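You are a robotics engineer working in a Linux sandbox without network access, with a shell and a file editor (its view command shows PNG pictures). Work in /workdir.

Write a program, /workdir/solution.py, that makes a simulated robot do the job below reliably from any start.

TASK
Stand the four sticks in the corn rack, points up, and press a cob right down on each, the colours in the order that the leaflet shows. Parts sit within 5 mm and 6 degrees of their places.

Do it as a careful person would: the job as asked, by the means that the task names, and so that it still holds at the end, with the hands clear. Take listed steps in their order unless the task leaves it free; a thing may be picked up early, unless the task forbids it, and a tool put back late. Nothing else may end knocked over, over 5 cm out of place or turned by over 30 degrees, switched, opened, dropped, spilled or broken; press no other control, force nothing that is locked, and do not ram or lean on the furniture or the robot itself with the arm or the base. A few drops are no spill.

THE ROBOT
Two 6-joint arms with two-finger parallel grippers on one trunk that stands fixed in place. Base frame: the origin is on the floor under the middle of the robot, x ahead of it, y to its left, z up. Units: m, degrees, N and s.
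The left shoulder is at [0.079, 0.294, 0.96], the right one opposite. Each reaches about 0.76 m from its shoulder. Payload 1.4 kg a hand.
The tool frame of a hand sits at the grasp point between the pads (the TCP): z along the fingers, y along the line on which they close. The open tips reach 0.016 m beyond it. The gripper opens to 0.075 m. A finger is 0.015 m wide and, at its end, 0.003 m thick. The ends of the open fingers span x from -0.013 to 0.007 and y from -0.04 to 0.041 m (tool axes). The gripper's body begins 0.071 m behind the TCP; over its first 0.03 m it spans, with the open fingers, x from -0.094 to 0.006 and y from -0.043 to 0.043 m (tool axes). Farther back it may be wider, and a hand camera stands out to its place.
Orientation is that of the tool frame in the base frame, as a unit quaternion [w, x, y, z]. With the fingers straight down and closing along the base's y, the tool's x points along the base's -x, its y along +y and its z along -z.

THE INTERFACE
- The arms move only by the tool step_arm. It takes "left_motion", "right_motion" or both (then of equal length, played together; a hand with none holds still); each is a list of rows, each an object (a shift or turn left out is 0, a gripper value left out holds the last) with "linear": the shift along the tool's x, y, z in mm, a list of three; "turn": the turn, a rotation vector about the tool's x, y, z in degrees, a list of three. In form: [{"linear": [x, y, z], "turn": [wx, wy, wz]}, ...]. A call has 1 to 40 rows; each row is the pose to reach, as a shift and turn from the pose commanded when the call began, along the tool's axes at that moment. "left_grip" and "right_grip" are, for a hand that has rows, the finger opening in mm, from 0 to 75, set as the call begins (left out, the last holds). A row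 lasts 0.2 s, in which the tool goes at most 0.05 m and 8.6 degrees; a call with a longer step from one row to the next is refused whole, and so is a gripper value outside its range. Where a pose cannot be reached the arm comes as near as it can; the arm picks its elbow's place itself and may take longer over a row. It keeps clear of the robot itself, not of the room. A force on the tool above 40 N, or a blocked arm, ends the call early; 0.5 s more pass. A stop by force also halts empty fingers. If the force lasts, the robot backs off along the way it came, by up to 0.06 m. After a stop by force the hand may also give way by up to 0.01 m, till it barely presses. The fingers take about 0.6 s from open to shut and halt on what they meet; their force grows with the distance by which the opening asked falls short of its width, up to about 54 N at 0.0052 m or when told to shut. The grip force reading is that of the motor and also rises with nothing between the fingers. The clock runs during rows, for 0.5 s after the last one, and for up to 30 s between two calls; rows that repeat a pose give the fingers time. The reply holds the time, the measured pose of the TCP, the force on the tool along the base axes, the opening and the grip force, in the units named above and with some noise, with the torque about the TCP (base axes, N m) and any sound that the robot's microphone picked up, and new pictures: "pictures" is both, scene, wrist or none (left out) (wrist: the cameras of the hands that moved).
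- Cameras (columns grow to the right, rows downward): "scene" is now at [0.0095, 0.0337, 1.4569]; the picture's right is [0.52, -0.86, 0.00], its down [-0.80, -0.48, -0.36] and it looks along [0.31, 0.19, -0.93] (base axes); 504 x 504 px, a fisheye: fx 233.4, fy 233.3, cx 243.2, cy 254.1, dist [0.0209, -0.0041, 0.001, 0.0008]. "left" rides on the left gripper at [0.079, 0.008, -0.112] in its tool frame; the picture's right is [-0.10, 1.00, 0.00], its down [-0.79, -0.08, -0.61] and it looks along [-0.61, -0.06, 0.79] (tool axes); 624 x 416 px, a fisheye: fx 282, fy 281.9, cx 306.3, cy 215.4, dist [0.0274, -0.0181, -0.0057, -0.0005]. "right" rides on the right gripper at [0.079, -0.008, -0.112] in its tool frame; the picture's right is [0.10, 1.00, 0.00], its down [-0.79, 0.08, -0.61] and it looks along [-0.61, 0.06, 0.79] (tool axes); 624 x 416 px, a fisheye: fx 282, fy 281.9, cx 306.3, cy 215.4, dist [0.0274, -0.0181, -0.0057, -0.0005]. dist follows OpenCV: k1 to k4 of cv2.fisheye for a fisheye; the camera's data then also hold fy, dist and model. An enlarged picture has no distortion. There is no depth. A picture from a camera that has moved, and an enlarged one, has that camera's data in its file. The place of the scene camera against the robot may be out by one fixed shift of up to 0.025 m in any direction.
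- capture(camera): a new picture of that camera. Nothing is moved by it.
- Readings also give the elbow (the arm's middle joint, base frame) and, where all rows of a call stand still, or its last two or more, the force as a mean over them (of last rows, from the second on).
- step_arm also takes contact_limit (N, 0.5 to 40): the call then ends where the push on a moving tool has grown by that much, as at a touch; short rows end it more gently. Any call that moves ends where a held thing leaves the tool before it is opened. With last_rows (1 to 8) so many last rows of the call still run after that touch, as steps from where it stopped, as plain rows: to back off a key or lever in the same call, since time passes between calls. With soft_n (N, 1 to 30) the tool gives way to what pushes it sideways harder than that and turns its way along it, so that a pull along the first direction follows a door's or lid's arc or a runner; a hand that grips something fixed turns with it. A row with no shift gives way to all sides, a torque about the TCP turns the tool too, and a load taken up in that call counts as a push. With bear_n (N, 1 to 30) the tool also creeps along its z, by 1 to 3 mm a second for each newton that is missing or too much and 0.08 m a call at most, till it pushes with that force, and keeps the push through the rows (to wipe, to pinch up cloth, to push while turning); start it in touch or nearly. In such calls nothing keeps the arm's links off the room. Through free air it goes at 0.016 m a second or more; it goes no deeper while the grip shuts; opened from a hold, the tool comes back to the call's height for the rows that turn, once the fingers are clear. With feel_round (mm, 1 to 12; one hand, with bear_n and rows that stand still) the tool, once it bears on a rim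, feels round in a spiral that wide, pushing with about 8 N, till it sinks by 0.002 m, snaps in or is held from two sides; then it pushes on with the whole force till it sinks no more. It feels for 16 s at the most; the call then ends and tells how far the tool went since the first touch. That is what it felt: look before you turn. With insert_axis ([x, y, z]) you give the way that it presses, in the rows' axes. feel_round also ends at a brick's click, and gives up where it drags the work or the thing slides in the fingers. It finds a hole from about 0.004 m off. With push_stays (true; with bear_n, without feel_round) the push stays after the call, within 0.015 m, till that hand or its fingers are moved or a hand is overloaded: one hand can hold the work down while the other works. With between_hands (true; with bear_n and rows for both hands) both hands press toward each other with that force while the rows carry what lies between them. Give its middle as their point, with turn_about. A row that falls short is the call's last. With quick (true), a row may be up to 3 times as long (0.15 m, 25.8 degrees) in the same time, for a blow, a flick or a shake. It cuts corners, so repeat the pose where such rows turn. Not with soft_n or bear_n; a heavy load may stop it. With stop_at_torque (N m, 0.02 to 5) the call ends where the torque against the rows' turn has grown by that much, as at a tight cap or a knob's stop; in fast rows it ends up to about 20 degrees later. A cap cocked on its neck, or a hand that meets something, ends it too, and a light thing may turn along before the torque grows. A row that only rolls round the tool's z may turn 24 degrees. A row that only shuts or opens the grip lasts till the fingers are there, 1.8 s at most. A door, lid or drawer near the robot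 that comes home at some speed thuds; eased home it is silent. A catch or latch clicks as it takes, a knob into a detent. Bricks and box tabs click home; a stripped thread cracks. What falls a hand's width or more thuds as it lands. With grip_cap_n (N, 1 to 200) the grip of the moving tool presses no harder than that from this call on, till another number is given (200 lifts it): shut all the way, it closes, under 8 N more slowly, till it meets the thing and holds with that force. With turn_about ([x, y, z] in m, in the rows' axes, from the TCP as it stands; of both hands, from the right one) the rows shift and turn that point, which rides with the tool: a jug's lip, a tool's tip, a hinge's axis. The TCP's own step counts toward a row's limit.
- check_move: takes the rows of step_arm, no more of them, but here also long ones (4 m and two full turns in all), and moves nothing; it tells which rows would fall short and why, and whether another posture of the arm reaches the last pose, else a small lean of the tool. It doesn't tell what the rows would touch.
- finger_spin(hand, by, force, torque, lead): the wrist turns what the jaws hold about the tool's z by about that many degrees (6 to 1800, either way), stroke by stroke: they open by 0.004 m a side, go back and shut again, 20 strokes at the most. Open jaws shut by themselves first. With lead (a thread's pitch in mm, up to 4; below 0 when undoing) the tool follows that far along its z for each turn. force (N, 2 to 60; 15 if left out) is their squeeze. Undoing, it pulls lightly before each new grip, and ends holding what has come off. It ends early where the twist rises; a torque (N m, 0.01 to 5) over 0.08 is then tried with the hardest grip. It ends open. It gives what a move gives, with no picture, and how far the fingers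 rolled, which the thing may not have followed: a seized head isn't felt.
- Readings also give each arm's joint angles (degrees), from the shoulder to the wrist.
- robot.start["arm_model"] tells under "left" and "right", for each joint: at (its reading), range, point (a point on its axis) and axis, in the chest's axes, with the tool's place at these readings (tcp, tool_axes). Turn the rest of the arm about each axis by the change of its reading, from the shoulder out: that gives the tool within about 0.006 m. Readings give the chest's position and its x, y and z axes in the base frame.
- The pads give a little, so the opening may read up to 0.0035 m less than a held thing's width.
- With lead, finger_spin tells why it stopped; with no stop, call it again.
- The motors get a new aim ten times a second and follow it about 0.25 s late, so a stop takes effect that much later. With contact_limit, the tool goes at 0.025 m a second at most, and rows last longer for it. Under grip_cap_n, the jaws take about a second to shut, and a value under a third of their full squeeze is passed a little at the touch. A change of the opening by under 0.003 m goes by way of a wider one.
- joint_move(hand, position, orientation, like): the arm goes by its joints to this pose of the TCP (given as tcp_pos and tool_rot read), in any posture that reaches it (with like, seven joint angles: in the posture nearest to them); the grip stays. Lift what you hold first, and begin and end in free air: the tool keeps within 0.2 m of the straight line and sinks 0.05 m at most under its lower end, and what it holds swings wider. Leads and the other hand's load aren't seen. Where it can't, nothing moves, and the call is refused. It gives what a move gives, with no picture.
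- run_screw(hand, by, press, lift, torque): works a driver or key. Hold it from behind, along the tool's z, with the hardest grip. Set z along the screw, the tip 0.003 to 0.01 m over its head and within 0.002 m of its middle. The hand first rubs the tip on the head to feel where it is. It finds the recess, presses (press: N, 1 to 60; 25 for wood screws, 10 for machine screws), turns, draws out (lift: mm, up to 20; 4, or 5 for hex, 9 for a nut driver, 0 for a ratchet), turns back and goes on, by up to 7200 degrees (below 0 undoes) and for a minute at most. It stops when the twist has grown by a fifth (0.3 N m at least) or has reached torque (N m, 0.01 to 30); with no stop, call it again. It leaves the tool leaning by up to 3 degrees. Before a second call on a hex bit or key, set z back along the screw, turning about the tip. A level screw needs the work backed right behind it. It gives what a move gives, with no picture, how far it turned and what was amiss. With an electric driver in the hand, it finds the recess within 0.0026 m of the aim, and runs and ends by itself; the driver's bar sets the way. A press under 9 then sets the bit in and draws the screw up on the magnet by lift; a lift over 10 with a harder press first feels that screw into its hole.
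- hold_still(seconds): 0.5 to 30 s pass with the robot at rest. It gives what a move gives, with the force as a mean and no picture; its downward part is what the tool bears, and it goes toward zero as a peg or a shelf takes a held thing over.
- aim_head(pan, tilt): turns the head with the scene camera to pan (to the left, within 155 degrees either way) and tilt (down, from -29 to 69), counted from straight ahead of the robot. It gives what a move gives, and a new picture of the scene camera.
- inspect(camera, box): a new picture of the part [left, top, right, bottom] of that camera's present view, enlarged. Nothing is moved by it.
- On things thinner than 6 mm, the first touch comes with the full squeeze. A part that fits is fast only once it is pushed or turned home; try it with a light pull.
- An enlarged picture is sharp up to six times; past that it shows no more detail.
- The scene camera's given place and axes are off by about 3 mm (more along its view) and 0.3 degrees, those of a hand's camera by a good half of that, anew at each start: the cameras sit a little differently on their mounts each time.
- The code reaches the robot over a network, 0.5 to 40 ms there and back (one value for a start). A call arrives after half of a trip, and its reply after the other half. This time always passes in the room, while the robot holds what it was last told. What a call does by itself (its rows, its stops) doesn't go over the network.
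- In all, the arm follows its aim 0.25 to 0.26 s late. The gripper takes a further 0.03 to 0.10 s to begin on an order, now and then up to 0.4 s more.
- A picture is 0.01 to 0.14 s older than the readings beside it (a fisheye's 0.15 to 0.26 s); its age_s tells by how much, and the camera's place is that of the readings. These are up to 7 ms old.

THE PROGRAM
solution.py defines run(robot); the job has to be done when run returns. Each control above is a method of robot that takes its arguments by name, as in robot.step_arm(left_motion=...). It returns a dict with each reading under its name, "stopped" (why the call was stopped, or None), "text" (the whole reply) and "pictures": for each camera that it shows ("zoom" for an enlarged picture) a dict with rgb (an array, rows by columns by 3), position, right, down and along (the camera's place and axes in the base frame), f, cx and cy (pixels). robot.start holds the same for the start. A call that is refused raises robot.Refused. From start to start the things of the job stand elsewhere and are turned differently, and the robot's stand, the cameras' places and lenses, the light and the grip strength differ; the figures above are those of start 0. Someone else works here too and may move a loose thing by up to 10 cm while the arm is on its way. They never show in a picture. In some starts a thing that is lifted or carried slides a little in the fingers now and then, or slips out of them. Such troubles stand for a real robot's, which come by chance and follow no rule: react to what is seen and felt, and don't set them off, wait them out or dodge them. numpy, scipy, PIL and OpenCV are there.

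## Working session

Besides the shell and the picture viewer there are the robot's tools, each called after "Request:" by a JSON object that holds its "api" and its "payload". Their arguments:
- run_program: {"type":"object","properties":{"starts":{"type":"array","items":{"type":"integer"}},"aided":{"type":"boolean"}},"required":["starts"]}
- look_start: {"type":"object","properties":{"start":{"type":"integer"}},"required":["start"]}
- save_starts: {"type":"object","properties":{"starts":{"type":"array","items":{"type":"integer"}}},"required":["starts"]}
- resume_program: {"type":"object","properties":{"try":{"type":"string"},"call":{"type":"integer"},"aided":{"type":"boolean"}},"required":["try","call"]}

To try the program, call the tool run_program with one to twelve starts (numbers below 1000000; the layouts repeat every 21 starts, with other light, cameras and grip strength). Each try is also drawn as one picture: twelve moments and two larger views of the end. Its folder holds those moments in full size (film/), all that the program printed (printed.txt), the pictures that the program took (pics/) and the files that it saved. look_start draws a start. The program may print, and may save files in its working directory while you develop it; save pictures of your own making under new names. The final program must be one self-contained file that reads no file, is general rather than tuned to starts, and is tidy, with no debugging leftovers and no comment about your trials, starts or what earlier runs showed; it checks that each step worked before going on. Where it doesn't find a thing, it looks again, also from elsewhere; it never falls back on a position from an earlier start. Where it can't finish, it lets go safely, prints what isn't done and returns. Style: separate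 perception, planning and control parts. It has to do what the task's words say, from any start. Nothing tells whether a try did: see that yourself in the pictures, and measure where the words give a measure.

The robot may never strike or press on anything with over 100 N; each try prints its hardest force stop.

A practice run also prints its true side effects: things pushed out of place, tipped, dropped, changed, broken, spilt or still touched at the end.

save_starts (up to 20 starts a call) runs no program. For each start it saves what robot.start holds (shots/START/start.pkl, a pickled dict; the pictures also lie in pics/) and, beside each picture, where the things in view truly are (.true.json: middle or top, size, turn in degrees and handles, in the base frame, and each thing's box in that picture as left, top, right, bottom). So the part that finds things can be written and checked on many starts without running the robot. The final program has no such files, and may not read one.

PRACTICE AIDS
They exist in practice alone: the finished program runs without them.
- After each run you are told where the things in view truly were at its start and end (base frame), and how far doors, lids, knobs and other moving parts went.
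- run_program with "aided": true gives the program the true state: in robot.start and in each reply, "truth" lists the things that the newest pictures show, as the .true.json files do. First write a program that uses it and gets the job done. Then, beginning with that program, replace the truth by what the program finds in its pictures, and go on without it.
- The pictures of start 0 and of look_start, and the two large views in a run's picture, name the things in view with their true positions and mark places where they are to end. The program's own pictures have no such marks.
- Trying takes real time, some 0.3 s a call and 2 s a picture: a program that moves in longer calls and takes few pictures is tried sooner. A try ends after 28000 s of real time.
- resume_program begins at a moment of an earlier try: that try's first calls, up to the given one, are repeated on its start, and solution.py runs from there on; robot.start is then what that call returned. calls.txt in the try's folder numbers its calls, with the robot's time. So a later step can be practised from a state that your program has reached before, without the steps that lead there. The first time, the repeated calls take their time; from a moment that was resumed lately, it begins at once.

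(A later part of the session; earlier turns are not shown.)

```bash
cd /workdir/dev; cat parts/30_view.py
```

```text
# ======================================================================================
# Perception: pictures, the rack, calibration
# ======================================================================================

def camera_pose(picture):
    axes = np.array([picture["right"], picture["down"], picture["along"]], float).T
    return pose_of(picture["position"], Rotation.from_matrix(axes).as_matrix())


def fisheye_pixels(lens, local):
    """Where points, given in a fisheye camera's frame, lie in its picture."""
    off_axis = np.hypot(local[:, 0], local[:, 1])
    theta = np.arctan2(off_axis, local[:, 2])
    bent = theta * (1 + sum(k * theta ** (2 * i + 2) for i, k in enumerate(lens["dist"])))
    scale = (bent / np.maximum(off_axis, 1e-9))[:, None] * [lens["f"], lens["fy"]]
    return local[:, :2] * scale + [lens["cx"], lens["cy"]]


@dataclass(eq=False)
class Eye:
    """A camera with its pose as read, and the joint readings of the arm that carries it."""
    camera: str
    joints: np.ndarray
    read_pose: np.ndarray


class View(Eye):
    """An enlarged picture, which has no distortion, with the best known pose of its camera."""

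    def __init__(self, camera, picture, joints):
        super().__init__(camera, joints, camera_pose(picture))
        self.raw = np.asarray(picture["rgb"], np.float32)
        self.rgb = cv2.GaussianBlur(self.raw, (0, 0), 0.8)
        self.focal, self.centre = picture["f"], np.array([picture["cx"], picture["cy"]])
        self.pose = self.read_pose
        self.doubt = np.eye(6)      # covariance of the pose, in the camera's axes

    @property
    def eye(self):
        return self.pose[:3, 3]

    def project(self, points, pose=None):
        pose = self.pose if pose is None else pose
        local = (points - pose[:3, 3]) @ pose[:3, :3]
        return self.centre + self.focal * local[..., :2] / np.maximum(local[..., 2:], 1e-3)

    def rays(self, pixels):
        flat = (np.asarray(pixels, float) - self.centre) / self.focal
        return unit(np.concatenate([flat, np.ones(flat.shape[:-1] + (1,))], -1) @ self.pose[:3, :3].T)

    def on_level(self, pixels, height):
        rays = self.rays(pixels)
        return self.eye + rays * (height - self.eye[2]) / np.minimum(rays[..., 2:], -1e-3)

    def sample(self, pixels, image=None):
        """The image at these pixels; NaN outside the picture."""
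        image = self.rgb if image is None else image
        where = [pixels[..., 1], pixels[..., 0]]
        if image.ndim == 2:
            return ndimage.map_coordinates(image, where, order=1, cval=np.nan)
        return np.stack([self.sample(pixels, image[..., k]) for k in range(3)], -1)


def greenness(rgb):
    return (rgb[..., 1] - rgb[..., 0]) / (rgb.sum(-1) + 30)


def peaks(scores, places):
    """Place and height of each row's highest score, refined by a parabola; NaN at a row's end."""
    scores = np.nan_to_num(scores, nan=-1e9)
    best = scores.argmax(1)
    k = np.clip(best, 1, scores.shape[1] - 2)
    a, b, c = (scores[np.arange(len(k)), k + d] for d in (-1, 0, 1))
    place = places[k] + (places[1] - places[0]) * 0.5 * (a - c) / np.minimum(a - 2 * b + c, -1e-9)
    return np.where((best == k) & (np.minimum(a, c) > -1e8), place, np.nan), b


@dataclass
class Marks:
    """Points of a model with where a picture shows them, each known along one direction."""
    points: np.ndarray
    pixels: np.ndarray
    normals: np.ndarray
    weights: np.ndarray

    def misses(self, view, camera):
        return np.sum((view.project(self.points, camera) - self.pixels) * self.normals, -1)

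    @staticmethod
    def join(marks):
        return Marks(*(np.concatenate(column) for column in zip(*(vars(m).values() for m in marks))))


@dataclass
class RackSight:
    """The pose of a camera in the rack's frame, as one picture gives it."""
    view: View
    camera: np.ndarray
    information: np.ndarray
    holes: int


def rack_edges(eye):
    """Corner pairs of the rack's visible edges, and whether each lies on its outline."""
    faces = [eye[1] < -RACK_HALF[1], eye[0] > RACK_HALF[0], eye[1] > RACK_HALF[1], eye[0] < -RACK_HALF[0]]
    for i in range(4):
        j = (i + 1) % 4
        yield i, j, not faces[i]
        if faces[i]:
            yield i + 4, j + 4, True
        if faces[i] != faces[j]:
            yield j, j + 4, True


def mark_rack_edges(view, camera, reach):
    """Look for the rack's edges within so many pixels of where this camera pose puts them."""
    middle = view.project(RACK_CORNERS.mean(0), camera)
    steps = np.arange(-reach - 1, reach + 1.01, 0.5)
    marks, sought = [], 0
    for i, j, outline in rack_edges(camera[:3, 3]):
        ends = RACK_CORNERS[[i, j]]
        points = np.linspace(*ends, int(np.linalg.norm(ends[1] - ends[0]) / 0.004))[1:-1]
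        pixels = view.project(points, camera)
        normal = unit((pixels[-1] - pixels[0])[::-1] * [1, -1])
        normal = normal * np.sign(normal @ (pixels[0] - middle))
        colours = view.sample(pixels[:, None] + steps[:, None] * normal)
        green = greenness(colours)
        if reach > 4:
            offsets, strength = peaks(green[:, :-4] - green[:, 4:], steps[2:-2])
            good = outline & (strength > 0.06) & (np.nan_to_num(green).max(1) > 0.09)
        else:
            contrast = colours[:, :2].mean(1) - colours[:, -2:].mean(1)
            level = np.sum(colours * contrast[:, None], -1)
            offsets, _ = peaks(level[:, :-2] - level[:, 2:], steps[1:-1])
            beyond = green[:, 0] - green[:, -1] > 0.04 if outline else green[:, -1] > 0.08
            good = (green[:, 0] > 0.08) & beyond & (np.linalg.norm(contrast, axis=1) > 6)
        good &= np.isfinite(offsets)
        count = good.sum()
        sought += np.isfinite(green[:, len(steps) // 2]).sum()
        if count >= 3:
            error = 0.25 if j < 4 else 0.5      # pixels; the foot lies in shadow
            marks.append(Marks(points[good], pixels[good] + offsets[good, None] * normal,
                               np.tile(normal, (count, 1)), np.full(count, 1 / error / np.sqrt(count / 3))))
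    return marks, sought


def mark_rack_holes(view, camera, holes):
    """The middles of those of the given holes that the picture shows empty."""
    marks = []
    ring = heading(np.linspace(0, 2 * np.pi, 24, endpoint=False))
    for hole in RACK_HOLES[list(holes)]:
        outline = view.project(hole + 0.008 * ring, camera)
        around = view.sample(outline)
        if not np.all(greenness(around) > 0.06):
            continue
        mask = np.zeros(view.raw.shape[:2], np.uint8)
        cv2.fillConvexPoly(mask, np.round(outline).astype(np.int32), 1)
        pixels = np.argwhere(mask)[:, ::-1]
        dark = np.clip((0.85 - view.raw[mask > 0, 1] / np.median(around[:, 1])) / 0.35, 0, 1)
        if dark.sum() > max(3, 0.08 * len(dark)):
            middle = dark @ pixels / dark.sum()
            marks.append(Marks(np.tile(hole, (2, 1)), np.tile(middle, (2, 1)), np.eye(2), np.full(2, 4.0)))
    return marks


def aim_at_rack(view, camera, reach):
    """Turn a camera pose so that the rack's outline covers as much green as it can."""
    shrink = 4
    green = cv2.resize(np.clip(greenness(view.rgb) / 0.06 - 1, -1, 1), None, fx=1 / shrink, fy=1 / shrink,
                       interpolation=cv2.INTER_AREA)
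    pad = int(reach / shrink) + 1
    shape = np.zeros(green.shape, np.float32)
    corners = view.project(RACK_CORNERS, camera)
    cv2.fillConvexPoly(shape, cv2.convexHull(np.round(corners / shrink).astype(np.int32)), 1)
    shape -= 0.5 * (cv2.dilate(shape, np.ones((7, 7))) - shape)
    score = cv2.matchTemplate(np.pad(green, pad), shape, cv2.TM_CCORR)
    shift = (np.array(cv2.minMaxLoc(score)[3]) - pad) * shrink
    before, after = (np.append((p - view.centre) / view.focal, 1) for p in (corners.mean(0), corners.mean(0) + shift))
    return camera @ pose_of(np.zeros(3), swing(after, before))


def sight_rack(view, rack, doubt, holes=range(4)):
    """Fit the rack in a view, given its rough pose and the doubt of the camera's pose against it."""
    start = inverse(rack) @ view.pose
    whiten = np.linalg.inv(np.linalg.cholesky(doubt))
    moves = slopes(lambda six: view.project(RACK_CORNERS.mean(0), start @ nudge(six)), np.zeros(6))
    reach = 3.5 * np.sqrt(np.trace(moves @ doubt @ moves.T)) + 4
    camera = aim_at_rack(view, start, reach) if reach > 25 else start
    for span in [r for r in (24, 14, 8) if r < 1.5 * reach] + [5, 3, 3]:
        marks, sought = mark_rack_edges(view, camera, span)
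        found = mark_rack_holes(view, camera, holes) if span <= 5 else []
        if len(marks) < 2:
            return None
        marks = Marks.join(marks + found)
        scale = max(span / 4, 0.7)

        def residuals(six):
            misses = marks.misses(view, start @ nudge(six))
            robust = np.sign(misses) * scale * np.sqrt(np.log1p((misses / scale) ** 2))
            return np.concatenate([robust * marks.weights * 0.7 / scale, whiten @ six])

        camera = start @ nudge(least_squares(residuals, difference(start, camera), x_scale=0.01, max_nfev=12).x)
    close = np.abs(marks.misses(view, camera)) < 1.0
    if close.sum() < max(30, 0.4 * sought) or close.mean() < 0.75:
        return None
    change = slopes(lambda six: (marks.misses(view, camera @ nudge(six)) * marks.weights)[close], np.zeros(6))
    return RackSight(view, camera, change.T @ change, len(found))


def spot_rack(view, table):
    """Rough pose of the rack from the largest green patch of a view, or None."""
    mask = cv2.morphologyEx((greenness(view.rgb) > 0.09).astype(np.uint8), cv2.MORPH_OPEN, np.ones((5, 5)))
    count, labels, stats, _ = cv2.connectedComponentsWithStats(mask)
    if count < 2:
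        return None
    pixels = np.argwhere(labels == 1 + stats[1:, cv2.CC_STAT_AREA].argmax())[:, ::-1]
    flat = view.on_level(pixels, table + 0.6 * RACK_HEIGHT)[:, :2]
    middle, size, tilt = cv2.minAreaRect(flat.astype(np.float32))
    if not 1.2 * RACK_HALF[0] < max(size) < 3 * RACK_HALF[0]:
        return None
    yaw = (tilt + (0 if size[0] > size[1] else 90)) * DEG
    return pose_of([*middle, table], turn(2, yaw))


def label_side(sights):
    """Positive if the label is on the rack's -y face, negative if it is on the other one."""
    vote = 0.0
    along, up = np.meshgrid(np.linspace(-0.035, 0.035, 30), np.linspace(0.014, 0.032, 8))
    for sight, side in itertools.product(sights, (-1, 1)):
        points = np.stack([along, np.full_like(up, side * RACK_HALF[1]), up], -1).reshape(-1, 3)
        facing = side * unit(sight.camera[:3, 3] - points.mean(0))[1]
        if facing < 0.2:
            continue
        green = greenness(sight.view.sample(sight.view.project(points, sight.camera))).reshape(up.shape)
        if np.isfinite(green).all() and (green > 0.05).mean() > 0.15:
            strokes = np.abs(np.diff((green > 0.05).astype(float), axis=1)).sum(1).mean()
            vote -= side * facing * np.clip(strokes / 3 - 1, -1, 1)
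    return vote


class Calibration:
    """What the readings don't tell: each joint's offset and give, and each camera's true seat."""

    PLAY = np.array([0.15, 0.05, 0.05, 0.08, 0.1, 0.1]) * DEG       # differs from move to move
    ARM_MEAN = np.r_[np.zeros(6), np.array([0, 0.04, 0.07, 0.27, 0.3, 0]) * DEG, np.zeros(6)]
    ARM_SPREAD = np.r_[np.full(6, 2.2 * DEG), np.array([0.001, 0.04, 0.04, 0.12, 0.25, 0.001]) * DEG,
                       np.full(3, 0.0015), np.full(3, 0.2 * DEG)]
    SCENE_SPREAD = np.r_[np.full(3, 0.015), np.full(3, 0.3 * DEG)]
    RACK_SPREAD = np.array([0.1, 0.1, 0.005, 0.3])
    SLOTS = {"left": slice(0, 18), "right": slice(18, 36), "scene": slice(36, 42), "rack": slice(42, 46)}

    def __init__(self):
        self.mean = np.r_[self.ARM_MEAN, self.ARM_MEAN, np.zeros(6), 0, 0, TABLE_HEIGHT_GUESS, 0]
        self.spread = np.r_[self.ARM_SPREAD, self.ARM_SPREAD, self.SCENE_SPREAD, self.RACK_SPREAD]
        self.values = self.mean.copy()
        self.covariance = np.diag(self.spread ** 2)
        self.sights = []

    def joint_errors(self, hand, q, values=None):
        own = (self.values if values is None else values)[self.SLOTS[hand]]
        return own[:6] + own[6:12] * gravity_torques(hand, q)

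    def camera(self, view, values=None, play=0.0):
        """True pose of a view's camera."""
        own = (self.values if values is None else values)[self.SLOTS[view.camera]]
        if view.camera == "scene":
            return shifted(view.read_pose, own[:3]) @ nudge(np.r_[np.zeros(3), own[3:]])
        hand, q = view.camera, view.joints
        read, true = forward(hand, np.array([q, q + self.joint_errors(hand, q, values) + play]))
        return true @ inverse(read) @ view.read_pose @ nudge(own[12:])

    def rack(self, values=None):
        x, y, z, yaw = (self.values if values is None else values)[self.SLOTS["rack"]]
        return pose_of([x, y, z], turn(2, yaw))

    def play_doubt(self, view):
        """Covariance of a camera's pose that is left after any calibration."""
        floor = np.diag(np.r_[np.full(3, 0.0002), np.full(3, 0.02 * DEG)] ** 2)
        if view.camera == "scene":
            return floor
        pose = self.camera(view)
        moves = slopes(lambda play: difference(pose, self.camera(view, play=play)), np.zeros(6)) * self.PLAY
        return moves @ moves.T + floor

    def against_rack(self, view, values):
        return inverse(self.rack(values)) @ self.camera(view, values)

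    def doubt_against_rack(self, view):
        pose = self.against_rack(view, self.values)
        moves = slopes(lambda values: difference(pose, self.against_rack(view, values)), self.values)
        return moves @ self.covariance @ moves.T + self.play_doubt(view)

    def restart_rack(self, rack):
        """Take the rack to stand near this pose, keeping all that is known of the robot."""
        slot = self.SLOTS["rack"]
        self.values[slot] = [*rack[:3, 3], np.arctan2(rack[1, 0], rack[0, 0])]
        free = [slot.start, slot.start + 1, slot.start + 3]
        self.covariance[free, :] = self.covariance[:, free] = 0
        self.covariance[free, free] = np.array([0.02, 0.02, 5 * DEG]) ** 2
        self.mean, self.prior, self.sights = self.values.copy(), self.covariance.copy(), []

    def learn(self, sight):
        """Add a sight of the rack and solve again; returns how badly the sight fits the others."""
        doubt = np.linalg.inv(sight.information + 1e-3 * np.eye(6)) + self.play_doubt(sight.view)
        sights = self.sights + [(sight, np.linalg.inv(np.linalg.cholesky(doubt)))]
        whiten = np.linalg.inv(np.linalg.cholesky(self.prior))

        def residuals(values):
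            misses = [w @ difference(s.camera, self.against_rack(s.view, values)) for s, w in sights]
            return np.concatenate(misses + [whiten @ (values - self.mean)])

        values = self.values
        for _ in range(3 if len(sights) < 4 or sight.view.camera != sights[-2][0].view.camera else 1):
            change = slopes(residuals, values)
            covariance = np.linalg.inv(change.T @ change)
            values = values - covariance @ change.T @ residuals(values)
        misfit = np.sum(residuals(values) ** 2) - np.sum(np.delete(residuals(self.values), np.s_[6 * len(self.sights):6 * len(sights)]) ** 2)
        if misfit < 60:
            self.sights, self.values, self.covariance = sights, values, covariance
        return misfit
```

```bash
cd /workdir/dev; cat parts/40_parts.py
```

```text
# ======================================================================================
# Perception: sticks and cobs
# ======================================================================================

TONE_STEP = np.array([0.08, 0.08, 0.3])     # a clear difference in the two tints and in brightness


def tones(rgb, blur):
    """Two tints and the brightness, all as logarithms."""
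    logs = np.log(cv2.GaussianBlur(rgb, (0, 0), blur) + 10)
    return np.stack([logs[..., 0] - logs[..., 1], logs[..., 2] - logs[..., 1], logs.mean(-1)], -1)


def likeness(tone, colour):
    tint = np.array(TINTS[colour])
    return np.exp(-0.5 * np.sum(((tone[..., :2] - tint[:2]) / tint[2:]) ** 2, -1))


def edge_merit(inside, outside, colour):
    """From 0 to 1: how much these tones look like the edge of a thing of that colour."""
    contrast = np.sum(((inside - outside) / TONE_STEP) ** 2, -1)
    return likeness(inside, colour) ** 0.4 * contrast / (contrast + 2) * (1 - 0.5 * likeness(outside, colour))


def outline(view, shape, camera, count=240):
    """Points of a shape's outline, as seen by a camera posed in its frame, and their outward normals."""
    ring = heading(np.linspace(0, 2 * np.pi, 48, endpoint=False))
    rings = np.concatenate([radius * ring + height * Z for height, radius in zip(shape.heights, shape.radii)])
    pixels = view.project(rings, camera)
    hull = cv2.convexHull(pixels.astype(np.float32), returnPoints=False)[:, 0]
    hull = np.append(hull, hull[0])
    run = np.r_[0, np.cumsum(np.linalg.norm(np.diff(rings[hull], axis=0), axis=1))]
    places = np.linspace(0, run[-1], count, endpoint=False)
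    points = np.stack([np.interp(places, run, column) for column in rings[hull].T], -1)
    sides = np.diff(pixels[hull], axis=0)[np.searchsorted(run, places, "right") - 1]
    return points, unit(sides[:, ::-1] * [1, -1])


def pose_doubt(shift, swivel, pivot):
    """Covariance of a part's pose that may shift, and swivel about a point on its axis."""
    lever = np.eye(6)
    lever[0, 4], lever[1, 3] = -pivot, pivot
    spread = np.r_[np.broadcast_to(shift, 3), np.broadcast_to(swivel, 2), 1e-3]
    return lever @ np.diag(spread ** 2) @ lever.T


@dataclass
class Guess:
    """A part to look for, the doubt of its pose, and the hand that carries it, if one does."""
    part: Part
    doubt: np.ndarray
    carrier: str = None


class Silhouette:
    """One part in one view. `visible` tells which of some points in the part's frame are not hidden."""

    END_WEIGHT = {STICK: 2.0, COB: 0.6}

    def __init__(self, view, part, visible):
        self.view, self.part, self.visible = view, part, visible
        self.scale = view.focal / np.linalg.norm(part.middle - view.eye)        # pixels for a metre
        self.inset = min(0.45 * part.shape.radius, 0.0035) * self.scale
        self.marks, self.support = None, 0.0

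    def at_ends(self, points):
        return (points[:, 2] < 0.0012) | (points[:, 2] > self.part.shape.length - 0.009)

    def trace(self, camera, count):
        points, normals = outline(self.view, self.part.shape, camera, count)
        pixels = self.view.project(points, camera)
        inside = np.all((pixels > 3) & (pixels < np.array(self.view.raw.shape[1::-1]) - 4), 1)
        keep = inside & self.visible(points)
        return points[keep], pixels[keep], normals[keep]

    def search(self, camera, doubt):
        """The camera's pose in the part's frame that lays the outline best on edges of the part's colour."""
        points, _, normals = self.trace(camera, 240)
        if len(points) < 25:
            return camera
        keep = self.at_ends(points) | (np.arange(len(points)) % 3 == 0)
        points, normals = points[keep], normals[keep]
        weights = np.where(self.at_ends(points), self.END_WEIGHT[self.part.shape], 1.0)
        image = tones(self.view.raw, max(0.45 * self.inset, 0.8))
        limit = np.array(image.shape[1::-1]) - 1
        root = np.linalg.cholesky(doubt)
        random = np.random.default_rng(3)
        tries = np.r_[np.zeros((1, 6)), random.normal(0, 1.5, (1500, 6))]
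        for spread in (0.7, 0.45, 0.3, 0.2, 0.12, 0.07, 0.04, 0.0):
            moves = tries @ root.T * [1, 1, 1, 1, 1, 0]
            pixels = self.view.project(apply(nudge(moves), points), camera)
            sides = [np.clip(np.rint(pixels + s * self.inset * normals), 0, limit).astype(int) for s in (-1, 1)]
            merit = edge_merit(*(image[side[..., 1], side[..., 0]] for side in sides), self.part.colour)
            merit = merit @ weights / weights.sum()
            best = tries[np.argsort(0.004 * np.sum(tries ** 2, 1) - merit)[:20]]
            tries = np.r_[best, np.repeat(best, 20, 0) + random.normal(0, spread, (400, 6)) * random.uniform(0.3, 1, (400, 1))]
        return inverse(nudge(best[0] @ root.T * [1, 1, 1, 1, 1, 0])) @ camera

    def mark(self, camera, reach):
        """Find the edges within so many insets of the outline."""
        points, pixels, normals = self.trace(camera, 240)
        self.marks, self.support = None, 0.0
        if len(points) < 25:
            return
        blur = max(0.8, self.part.shape.roughness * self.scale)
        reach = max(reach * self.inset, 2.0) + blur
        steps = np.linspace(-reach, reach, 25)
        tone = self.view.sample(pixels[:, None] + steps[:, None] * normals[:, None], tones(self.view.raw, blur))
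        inside, outside = tone[:, :4].mean(1), tone[:, -4:].mean(1)
        level = np.sum(tone * ((inside - outside) / TONE_STEP ** 2)[:, None], -1)
        offsets, _ = peaks(level[:, :-2] - level[:, 2:], steps[1:-1])
        merit = np.nan_to_num(edge_merit(inside, outside, self.part.colour))
        good = np.isfinite(offsets) & (merit > 0.12)
        self.support = good.mean()
        if good.sum() >= 15:
            self.error = 0.4 + self.part.shape.roughness * self.scale
            weights = np.sqrt(merit[good]) / self.error / 2
            self.marks = Marks(points[good], pixels[good] + offsets[good, None] * normals[good], normals[good], weights)

    def residuals(self, camera, swelling):
        """Robust misses of the marks; the whole outline may look swollen or shrunk by a little."""
        misses = (self.marks.misses(self.view, camera) + swelling * 0.6 * self.error) / (1.5 * self.error)
        return np.sign(misses) * np.sqrt(np.log1p(misses ** 2)) * 1.5 * self.error * self.marks.weights

    def agreement(self, camera):
        """The share of the outline that should be seen and is."""
        if self.marks is None:
            return 0.0
        return self.support * np.mean(np.abs(self.marks.misses(self.view, camera)) < 2.5 * self.error)


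class Fit:
    """Poses of some parts and of the cameras that see them, fitted together to the parts' outlines.

    `hidden(view, part, points)` tells which points in the room something else hides from a view.
    """

    LEAST_SUPPORT = 0.4

    def __init__(self, views, guesses, hidden):
        self.views, self.guesses = views, guesses
        self.roots = [np.linalg.cholesky(item.doubt) for item in guesses + views]
        self.pairs = list(itertools.product(range(len(views)), range(len(guesses))))
        self.state = np.zeros(6 * len(self.roots) + len(self.pairs))       # in standard deviations
        self.covariance = np.eye(len(self.state))
        self.silhouettes = {}
        for v, g in self.pairs:
            view, part = views[v], guesses[g].part
            silhouette = Silhouette(view, part, lambda points, view=view, part=part:
                                    ~hidden(view, part, apply(part.pose, points)))
            start = self.camera(v, g)
            moves = slopes(lambda state: difference(inverse(start), inverse(self.camera(v, g, state))), self.state)
            doubt = moves @ self.covariance @ moves.T + np.diag(np.r_[np.full(3, 0.0005), np.full(3, 0.003)] ** 2)
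            silhouette.mark(silhouette.search(start, doubt), 1.0)
            if silhouette.marks is not None and silhouette.support > self.LEAST_SUPPORT:
                self.silhouettes[v, g] = silhouette
                self.solve(wide=True)
        for reach in (0.9, 0.7):
            for (v, g), silhouette in list(self.silhouettes.items()):
                silhouette.mark(self.camera(v, g), reach)
                if silhouette.marks is None:
                    del self.silhouettes[v, g]
            self.solve()

    def moved(self, k, state):
        return nudge(self.roots[k] @ (self.state if state is None else state)[6 * k:6 * k + 6])

    def view_pose(self, v, state=None):
        return self.views[v].pose @ self.moved(len(self.guesses) + v, state)

    def part_pose(self, g, state=None):
        pose = self.guesses[g].part.pose @ self.moved(g, state)
        for v, view in enumerate(self.views):
            if view.camera == self.guesses[g].carrier:
                return self.view_pose(v, state) @ inverse(view.pose) @ pose
        return pose

    def camera(self, v, g, state=None):
        return inverse(self.part_pose(g, state)) @ self.view_pose(v, state)

    def solve(self, wide=False):
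        swellings = 6 * len(self.roots)

        def residuals(state, loose=False):
            rows = [state]
            for (v, g), silhouette in self.silhouettes.items():
                camera = self.camera(v, g, state)
                rows.append(silhouette.marks.misses(silhouette.view, camera) * silhouette.marks.weights if loose
                            else silhouette.residuals(camera, state[swellings + self.pairs.index((v, g))]))
            return np.concatenate(rows)

        if wide:
            self.state = least_squares(residuals, self.state, args=(True,), max_nfev=4).x
        result = least_squares(residuals, self.state, max_nfev=8)
        self.state, self.covariance = result.x, np.linalg.inv(result.jac.T @ result.jac)

    def agreement(self, g, v=None):
        """How much of a part's outline is found in one view, or in the best one."""
        return max([silhouette.agreement(self.camera(*pair)) for pair, silhouette in self.silhouettes.items()
                    if pair[1] == g and v in (None, pair[0])], default=0.0)
```

```bash
cd /workdir/dev; cat parts/50_room.py parts/55_grips.py
```

```text
# ======================================================================================
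# Planning: free space and paths
# ======================================================================================

# Balls (x, y, z, radius) that cover the links, each in its own frame.
LINK_BALLS = [np.array(balls) for balls in (
    [[0, 0, 0.11, 0.045], [0, 0, 0.19, 0.045], [0, 0, 0.264, 0.052]],
    [[x, 0, 0.06, 0.04] for x in (0.06, 0.12, 0.18, 0.245)],
    [[0.037, 0, 0, 0.04], [0.074, 0, 0, 0.042]])]
PALM_BALLS = np.array([[x, y, -0.093, 0.03] for x in (-0.068, -0.02) for y in (-0.022, 0.022)]
                      + [[-0.044, 0, -0.13, 0.04], [0.015, 0, -0.125, 0.022], [0.05, 0, -0.125, 0.02],
                         [0.088, 0, -0.122, 0.022]])
FINGER_BALLS = np.array([[x, y, z, radius] for xs, y, z, radius in (
    ((-0.01, -0.04, -0.068), 0.014, -0.06, 0.017), ((-0.008, -0.03, -0.052), 0.012, -0.042, 0.015),
    ((-0.005, -0.031), 0.007, -0.023, 0.012), ((-0.002, -0.02), 0.003, -0.006, 0.009),
    ((-0.004,), 0.001, 0.008, 0.009)) for x in xs])
HAND_START = sum(len(balls) for balls in LINK_BALLS)
FINGERS_START = HAND_START + len(PALM_BALLS)
LOAD_START = FINGERS_START + 2 * len(FINGER_BALLS)
TRUNK = ((pose_of([-0.05, 0, 0.45]), np.array([0.17, 0.36, 0.48])),
         (pose_of([-0.03, 0, 1.2]), np.array([0.11, 0.09, 0.35])))


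@dataclass
class Load:
    """A part in a hand, with its pose in the tool's frame."""
    part: Part
    seat: np.ndarray


def hand_balls(opening):
    finger = FINGER_BALLS + [0, opening / 2, 0, 0]
    return np.concatenate([PALM_BALLS, finger, finger * [1, -1, 1, 1]])


def carried(pose, balls):
    return apply(pose, balls[:, :3]), balls[:, 3]


def arm_balls(hand, q, opening, load=None):
    """Middles and radii of the balls that cover an arm and what it holds."""
    frames = link_frames(hand, q)
    tool = hand_balls(opening)
    if load:
        shape = load.part.shape
        heights = np.linspace(shape.radius, shape.length - shape.radius / 2, 7)
        tool = np.r_[tool, np.c_[apply(load.seat, np.outer(heights, Z)), shape.radius_at(heights) + 0.001]]
    middles, radii = zip(*map(carried, frames[:3] + frames[-1:], LINK_BALLS + [tool]))
    return np.concatenate(middles, -2), np.concatenate(radii)


def gaps_between(a, b):
    """Gap from each ball of one set to the nearest ball of another."""
    return (np.linalg.norm(a[0][..., :, None, :] - b[0][..., None, :, :], axis=-1) - b[1]).min(-1) - a[1]


def distance_to_box(points, pose, half):
    beyond = np.abs((points - pose[:3, 3]) @ pose[:3, :3]) - half
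    return np.linalg.norm(np.maximum(beyond, 0), axis=-1) + np.minimum(beyond.max(-1), 0)


def distance_to_part(points, part):
    shape = part.shape
    height = np.clip((points - part.pose[:3, 3]) @ part.axis, shape.radius / 2, shape.length - shape.radius / 2)
    return np.linalg.norm(points - part.at(height), axis=-1) - shape.radius_at(height)


def hidden_by_balls(eye, points, middles, radii):
    """Which points have one of the balls between them and the eye."""
    away = np.linalg.norm(middles - eye, axis=1) > radii + 0.025
    rays, offsets = points - eye, middles[away] - eye
    share = np.clip(offsets @ rays.T / np.sum(rays ** 2, 1), 0, 1)
    return (np.linalg.norm(share[..., None] * rays - offsets[:, None], axis=-1) < 0.9 * radii[away, None]).any(0)


@dataclass
class Room:
    """What an arm has to keep clear of."""
    table: float = TABLE_HEIGHT_GUESS
    sides: tuple = (-0.4, 0.5)      # the arms stay between these values of y
    boxes: tuple = ()
    parts: tuple = ()
    other_arm: tuple = None

    def gaps(self, hand, q, opening, load=None):
        """Gap between each ball of the arm and the nearest obstacle."""
        middles, radii = arm_balls(hand, q, opening, load)
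        distance = np.minimum(middles[..., 2] - self.table - CLUTTER_HEIGHT,
                              np.minimum(middles[..., 1] - self.sides[0], self.sides[1] - middles[..., 1]))
        for box in self.boxes:
            distance = np.minimum(distance, distance_to_box(middles, *box))
        for part in self.parts:
            distance = np.minimum(distance, distance_to_part(middles, part))
        gaps = distance - radii
        gaps[..., :3] = np.maximum(gaps[..., :3], 0.03)     # the upper arm can hardly get out of the way
        if self.other_arm is not None:
            gaps = np.minimum(gaps, gaps_between((middles, radii), self.other_arm))
        far = (middles[..., HAND_START:, :], radii[HAND_START:])
        own = [distance_to_box(far[0], *box) - far[1] for box in TRUNK]
        own.append(gaps_between(far, (middles[..., :5, :], radii[:5])))
        gaps[..., HAND_START:] = np.minimum(gaps[..., HAND_START:], np.min(own, 0))
        return gaps

    def hides(self, eye, points, part):
        """Which points of a part lie in or behind the room's other things."""
        line = points[:, None] + np.linspace(0, 0.6, 16)[:, None] * (eye - points[:, None])
        depths = [distance_to_box(line, *box) for box in self.boxes[:1]]
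        depths += [distance_to_part(line, other) for other in self.parts if other is not part and other.shape is COB]
        return np.any([(depth < 0.001).any(1) for depth in depths] + [np.zeros(len(points), bool)], 0)

    def clearance(self, hand, q, opening, load=None):
        return self.gaps(hand, q, opening, load).min(-1)


def plan_path(room, hand, start, goal, opening, load=None, margin=0.025):
    """Joint waypoints from start to goal that keep clear of the room."""
    random = np.random.default_rng(0)

    def passable(ends, vias):
        """Whether the way from one end to each via is free; near the end it may be as tight as the end."""
        fractions = np.linspace(0, 1, 15)[:, None]
        q = ends + fractions * (vias[:, None] - ends)
        gaps = room.gaps(hand, q, opening, load)
        gone = np.linalg.norm(forward(hand, q)[..., :3, 3] - forward(hand, ends)[:3, 3], axis=-1)
        wanted = np.minimum(margin, room.gaps(hand, ends, opening, load) - 0.002 + 0.1 * gone[..., None])
        return (gaps >= wanted).all((1, 2))

    def cost(a, b):
        return np.linalg.norm((a - b) * [1, 1, 0.8, 0.5, 0.4, 0.3], axis=-1)

    middle = (start + goal) / 2
    if passable(start, middle[None])[0] and passable(goal, middle[None])[0]:
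        return [goal]
    leaving, arriving = [], []
    for spread in (0.15, 0.3, 0.5, 0.8):
        vias = start + random.uniform(0, 1, (400, 1)) * (goal - start) + random.normal(0, spread, (400, 6))
        vias = vias[joint_room(vias) > 3 * DEG]
        vias = vias[room.clearance(hand, vias, opening, load) > margin]
        if not len(vias):
            continue
        out, back = passable(start, vias), passable(goal, vias)
        if (out & back).any():
            vias = vias[out & back]
            return [vias[np.argmin(cost(start, vias) + cost(vias, goal))], goal]
        leaving += list(vias[out])
        arriving += list(vias[back])
    if arriving:
        arriving = np.array(arriving)
        for first in sorted(leaving, key=lambda q: cost(start, q))[:25]:
            seconds = arriving[passable(first, arriving)]
            if len(seconds):
                return [first, seconds[np.argmin(cost(first, seconds) + cost(seconds, goal))], goal]
    raise Trouble(f"no free path for the {hand} arm")


CAMERA_SEAT = {hand: np.array([0.079, 0.008 * SIGN[hand], -0.112]) for hand in HANDS}
CAMERA_TILT = 37.7 * DEG        # between the tool's z and the hand camera's axis


def viewpoint(hand, target, distance, azimuth, elevation, ahead=17 * DEG, roll=0.0):
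    """Tool pose whose camera sees the target from there, by the given angle ahead of its axis."""
    sight = tool_axes(azimuth, elevation, roll)
    rot = sight @ turn(1, CAMERA_TILT - ahead)
    return pose_of(target - sight[..., 2] * np.asarray(distance)[..., None] - rot @ CAMERA_SEAT[hand], rot)


def survey_postures(room, hand, rack, count):
    """Postures, as unlike each other as can be, from which a hand's camera sees the whole rack."""
    random = np.random.default_rng(1)
    n = 3000
    target = apply(rack, RACK_HEIGHT * Z)
    ahead = target - ARM_ROOT[hand]
    distance = random.uniform(0.24, 0.5, n)
    poses = viewpoint(hand, target + random.normal(0, [0.04, 0.04, 0], (n, 3)), distance,
                      np.arctan2(ahead[1], ahead[0]) + random.uniform(-45, 45, n) * DEG,
                      random.uniform(28, 70, n) * DEG, roll=random.uniform(-50, 50, n) * DEG)
    q = solve_joints(hand, poses)
    seen = apply(inverse(poses), apply(rack, RACK_CORNERS)) - CAMERA_SEAT[hand]
    rise = np.arctan2(seen[..., 0], seen[..., 2]) + CAMERA_TILT
    good = ((joint_room(q) > 6 * DEG) & (room.clearance(hand, q, WIDE_OPEN) > 0.05)
            & (rise.min(1) > -3 * DEG) & (rise.max(1) < 36 * DEG)
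            & (angle_between(seen, turn(1, -CAMERA_TILT) @ Z).max(1) < 44 * DEG))
    if good.sum() < count:
        raise Trouble(f"the {hand} hand cannot look at the rack")
    q, distance, rise = q[good], distance[good], rise[good]
    chosen = [np.argmin(np.abs(rise - 18 * DEG).max(1) + np.abs(distance - 0.42) + 0.2 * np.abs(q[:, 4:]).sum(1))]
    while len(chosen) < count:
        chosen.append(np.linalg.norm(q[:, None] - q[chosen], axis=-1).min(1).argmax())
    tour, left = [chosen[0]], chosen[1:]
    while left:
        tour.append(min(left, key=lambda k: np.abs(q[k] - q[tour[-1]]).max()))
        left.remove(tour[-1])
    return q[tour]


PARK = {"left": solve_joints("left", pose_of([0.24, 0.42, 1.0], tool_axes(25 * DEG, 85 * DEG))),
        "right": solve_joints("right", pose_of([0.24, -0.3, 1.0], tool_axes(0.0, 85 * DEG)))}


# ======================================================================================
# Planning: grips and hand-overs
# ======================================================================================

@dataclass(frozen=True)
class Handling:
    """How a kind of part is taken and set in."""
    opening: float          # of the fingers, before they take it
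    pick_depth: float       # how far the tool point goes past the axis of a lying part
    pick_heights: tuple     # distances from the foot at which it may be picked up...
    hold_heights: tuple     # ... or taken in the air
    travel: float           # from where it hovers down to its place


HANDLING = {
    STICK: Handling(0.026, -0.007, (0.047, 0.056, 0.065, 0.074, 0.081),
                    (0.018, 0.033, 0.048, 0.063, 0.078, 0.088, 0.098, 0.108), 0.045),
    COB: Handling(0.066, 0.0, (0.045, 0.06, 0.075, 0.09), (0.03, 0.045, 0.06, 0.075, 0.09, 0.102), 0.07)}
STAND_OFF = 0.06            # a hand comes to a part in a straight line from this far


def combinations(*choices):
    return [grid.ravel() for grid in np.meshgrid(*choices, indexing="ij")]


def grip_pose(height, lean, spin=0.0, depth=0.0, flip=0.0):
    """Tool pose in a part's frame; with a positive lean the fingers point toward the foot."""
    height, lean, spin, flip = np.broadcast_arrays(height, lean, spin, flip)
    rot = tool_axes(spin, lean, flip)
    return pose_of(np.multiply.outer(height, Z) + depth * rot[..., 2], rot)


def spun(angle):
    return pose_of(np.zeros(3), turn(2, angle))


def backed(pose, distance):
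    return pose @ pose_of(-distance * Z)


def comfort(room, hand, poses, opening):
    """How well an arm takes these poses: 1 with room to spare, below 0 if it cannot."""
    q = solve_joints(hand, poses)
    score = np.minimum(joint_room(q) / (10 * DEG), 1)
    reached = score > 0
    if reached.any():
        gaps = room.gaps(hand, q[reached], opening)
        gaps[:, FINGERS_START:] += 0.022      # the fingers are meant to come close
        score[reached] = np.minimum(score[reached], (gaps.min(-1) - 0.004) / 0.016)
    return score


def best_placing(room, hand, grips, shape, goal):
    """For each grip on a part, the best tool pose to bring the part to its goal, with a score."""
    poses = goal @ spun(np.arange(0, 360, 6) * DEG) @ grips[:, None]
    handling = HANDLING[shape]
    score = np.minimum(comfort(room, hand, poses, handling.opening),
                       comfort(room, hand, shifted(poses, handling.travel * Z), handling.opening))
    score = np.minimum(score, 0.5 + comfort(room, hand, backed(poses, 0.04), handling.opening))
    ranking = score - 0.3 * np.abs(solve_joints(hand, poses)[..., 4])
    best = np.arange(len(grips)), ranking.argmax(1)
    return poses[best], score[best]


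def hand_gaps(shape, giving, taking):
    """Least gap between two hands at these poses while one of them lets go and the other takes hold."""
    shut, opened = hand_balls(2 * shape.radius), hand_balls(HANDLING[shape].opening)
    return np.minimum(gaps_between(carried(giving, shut), carried(taking, opened)).min(-1),
                      gaps_between(carried(giving, opened), carried(taking, shut)).min(-1))


class Route:
    """Rates the ways from a grip on a part to its goal: directly, or by one or two hand-overs."""

    def __init__(self, room, shape, goal):
        self.room, self.shape, self.goal = room, shape, goal
        heights, leans = combinations(HANDLING[shape].hold_heights, np.array([-32, -16, 0, 8, 16, 22, 28, 36]) * DEG)
        grips = grip_pose(heights, leans)
        palm = carried(grips, PALM_BALLS)
        self.grips = grips[(distance_to_part(palm[0], Part(shape, np.eye(4))) - palm[1]).min(1) > 0.004]
        self.merits = {hand: self.direct(hand, self.grips) for hand in HANDS}
        passing = self.passing(self.grips)
        self.merits = {hand: np.maximum(self.merits[hand], (passing + self.merits[OTHER[hand]]).max(1))
                       for hand in HANDS}

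    def direct(self, hand, grips):
        """Merit of setting the part in with each of these grips."""
        _, score = best_placing(self.room, hand, grips, self.shape, self.goal)
        return np.where(score > 0, score - 6 * np.abs(grips[:, 2, 3] - 0.08), -np.inf)

    def passing(self, grips):
        """Merit, below 0, of passing the part from each of these grips to each of the standard ones."""
        facing = spun(110 * DEG - np.arctan2(grips[:, 1, 2], grips[:, 0, 2])) @ grips
        gaps = np.array([hand_gaps(self.shape, grip, self.grips) for grip in facing])
        off_middle = np.abs(self.grips[:, 2, 3] - self.shape.length / 2)
        return np.where(gaps > 0.007, 25 * np.minimum(gaps, 0.016) - 0.9 - 2 * off_middle, -np.inf)

    def onward(self, hand, grips):
        """Merit of each standard grip of the other hand as the next one after each of these."""
        return self.passing(grips) + self.merits[OTHER[hand]]


def plan_pick(room, part, route):
    """The hand and the grip, in the part's frame, that serve best to pick a part up."""
    handling = HANDLING[part.shape]
    heights, leans, flips = combinations(handling.pick_heights, np.arange(-48, 37, 6) * DEG, (0, np.pi))
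    spins = np.array([0, -10, 10, -20, 20]) * DEG
    grips = grip_pose(heights[:, None], leans[:, None], spins, handling.pick_depth, flips[:, None])
    best = (-np.inf, None, None)
    for hand in HANDS:
        score = np.minimum(comfort(room, hand, part.pose @ grips, handling.opening),
                           comfort(room, hand, backed(part.pose @ grips, STAND_OFF), handling.opening))
        score = np.where(score > 0, score - 0.5 * np.abs(leans[:, None]) - 2 * np.abs(spins), -np.inf)
        usable = np.flatnonzero(score.max(1) > -np.inf)
        if not len(usable):
            continue
        options = grips[usable, score[usable].argmax(1)]
        merit = score[usable].max(1) + np.maximum(route.direct(hand, options), route.onward(hand, options).max(1))
        if merit.max() > best[0]:
            best = (merit.max(), hand, options[merit.argmax()])
    if best[1] is None:
        raise Trouble(f"the {part} is out of reach")
    return best[1:]


def plan_meeting(room, giver, load, grip, place):
    """Joints of the giver, and the taker's grip spun to suit, for a hand-over near a place; or None."""
    taker, shape = OTHER[giver], load.part.shape
    opening = HANDLING[shape].opening
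    grips = spun(np.arange(0, 360, 5) * DEG) @ grip
    gaps = hand_gaps(shape, inverse(load.seat), grips)
    grips, gaps = grips[gaps > 0.006], gaps[gaps > 0.006]
    if not len(grips):
        return None
    random = np.random.default_rng(2)
    n = 20000
    which = random.integers(len(grips), size=n)
    rot = tool_axes(-SIGN[giver] * random.uniform(-10, 100, n) * DEG, random.uniform(-20, 90, n) * DEG,
                    random.uniform(-100, 100, n) * DEG)
    give = pose_of(place + random.normal(0, [0.04, 0.04, 0.03], (n, 3)), rot)
    take = give @ load.seat @ grips[which]
    q_give, q_take = solve_joints(giver, give), solve_joints(taker, take)
    spare = np.min([joint_room(q) for q in (q_give, q_take, solve_joints(giver, backed(give, STAND_OFF)),
                                            solve_joints(taker, backed(take, STAND_OFF)))], 0)
    merit = (np.minimum(gaps[which], 0.018) / 0.018 + np.minimum(spare, 25 * DEG)
             - 3 * np.linalg.norm(give[:, :3, 3] - place, axis=1) - 3 * give[:, 2, 3]
             - 0.1 * (np.abs(q_give[:, 4:]).sum(1) + np.abs(q_take[:, 4:]).sum(1))
             - 0.3 * np.abs(np.sum(give[:, :3, 1] * take[:, :3, 1], 1)))
    chosen = np.flatnonzero(spare > 10 * DEG)
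    chosen = chosen[np.argsort(-merit[chosen])][:600]
    links = [balls[..., :HAND_START, :] for balls in arm_balls(giver, q_give[chosen], opening)[:1]]
    clear = np.min([room.clearance(giver, q_give[chosen], opening, load),
                    room.clearance(taker, q_take[chosen], opening),
                    gaps_between((links[0], 0.05), arm_balls(taker, q_take[chosen], opening)).min(-1)], 0)
    chosen = chosen[clear > 0.025]
    return (q_give[chosen[0]], grips[which[chosen[0]]]) if len(chosen) else None


def plan_hand_over(room, giver, load, route, place):
    merits = route.onward(giver, inverse(load.seat)[None])[0]
    for k in np.argsort(-merits)[:8]:
        meeting = plan_meeting(room, giver, load, route.grips[k], place) if merits[k] > -np.inf else None
        if meeting:
            return meeting
    raise Trouble(f"no way to pass the {load.part} to the {OTHER[giver]} hand")
```

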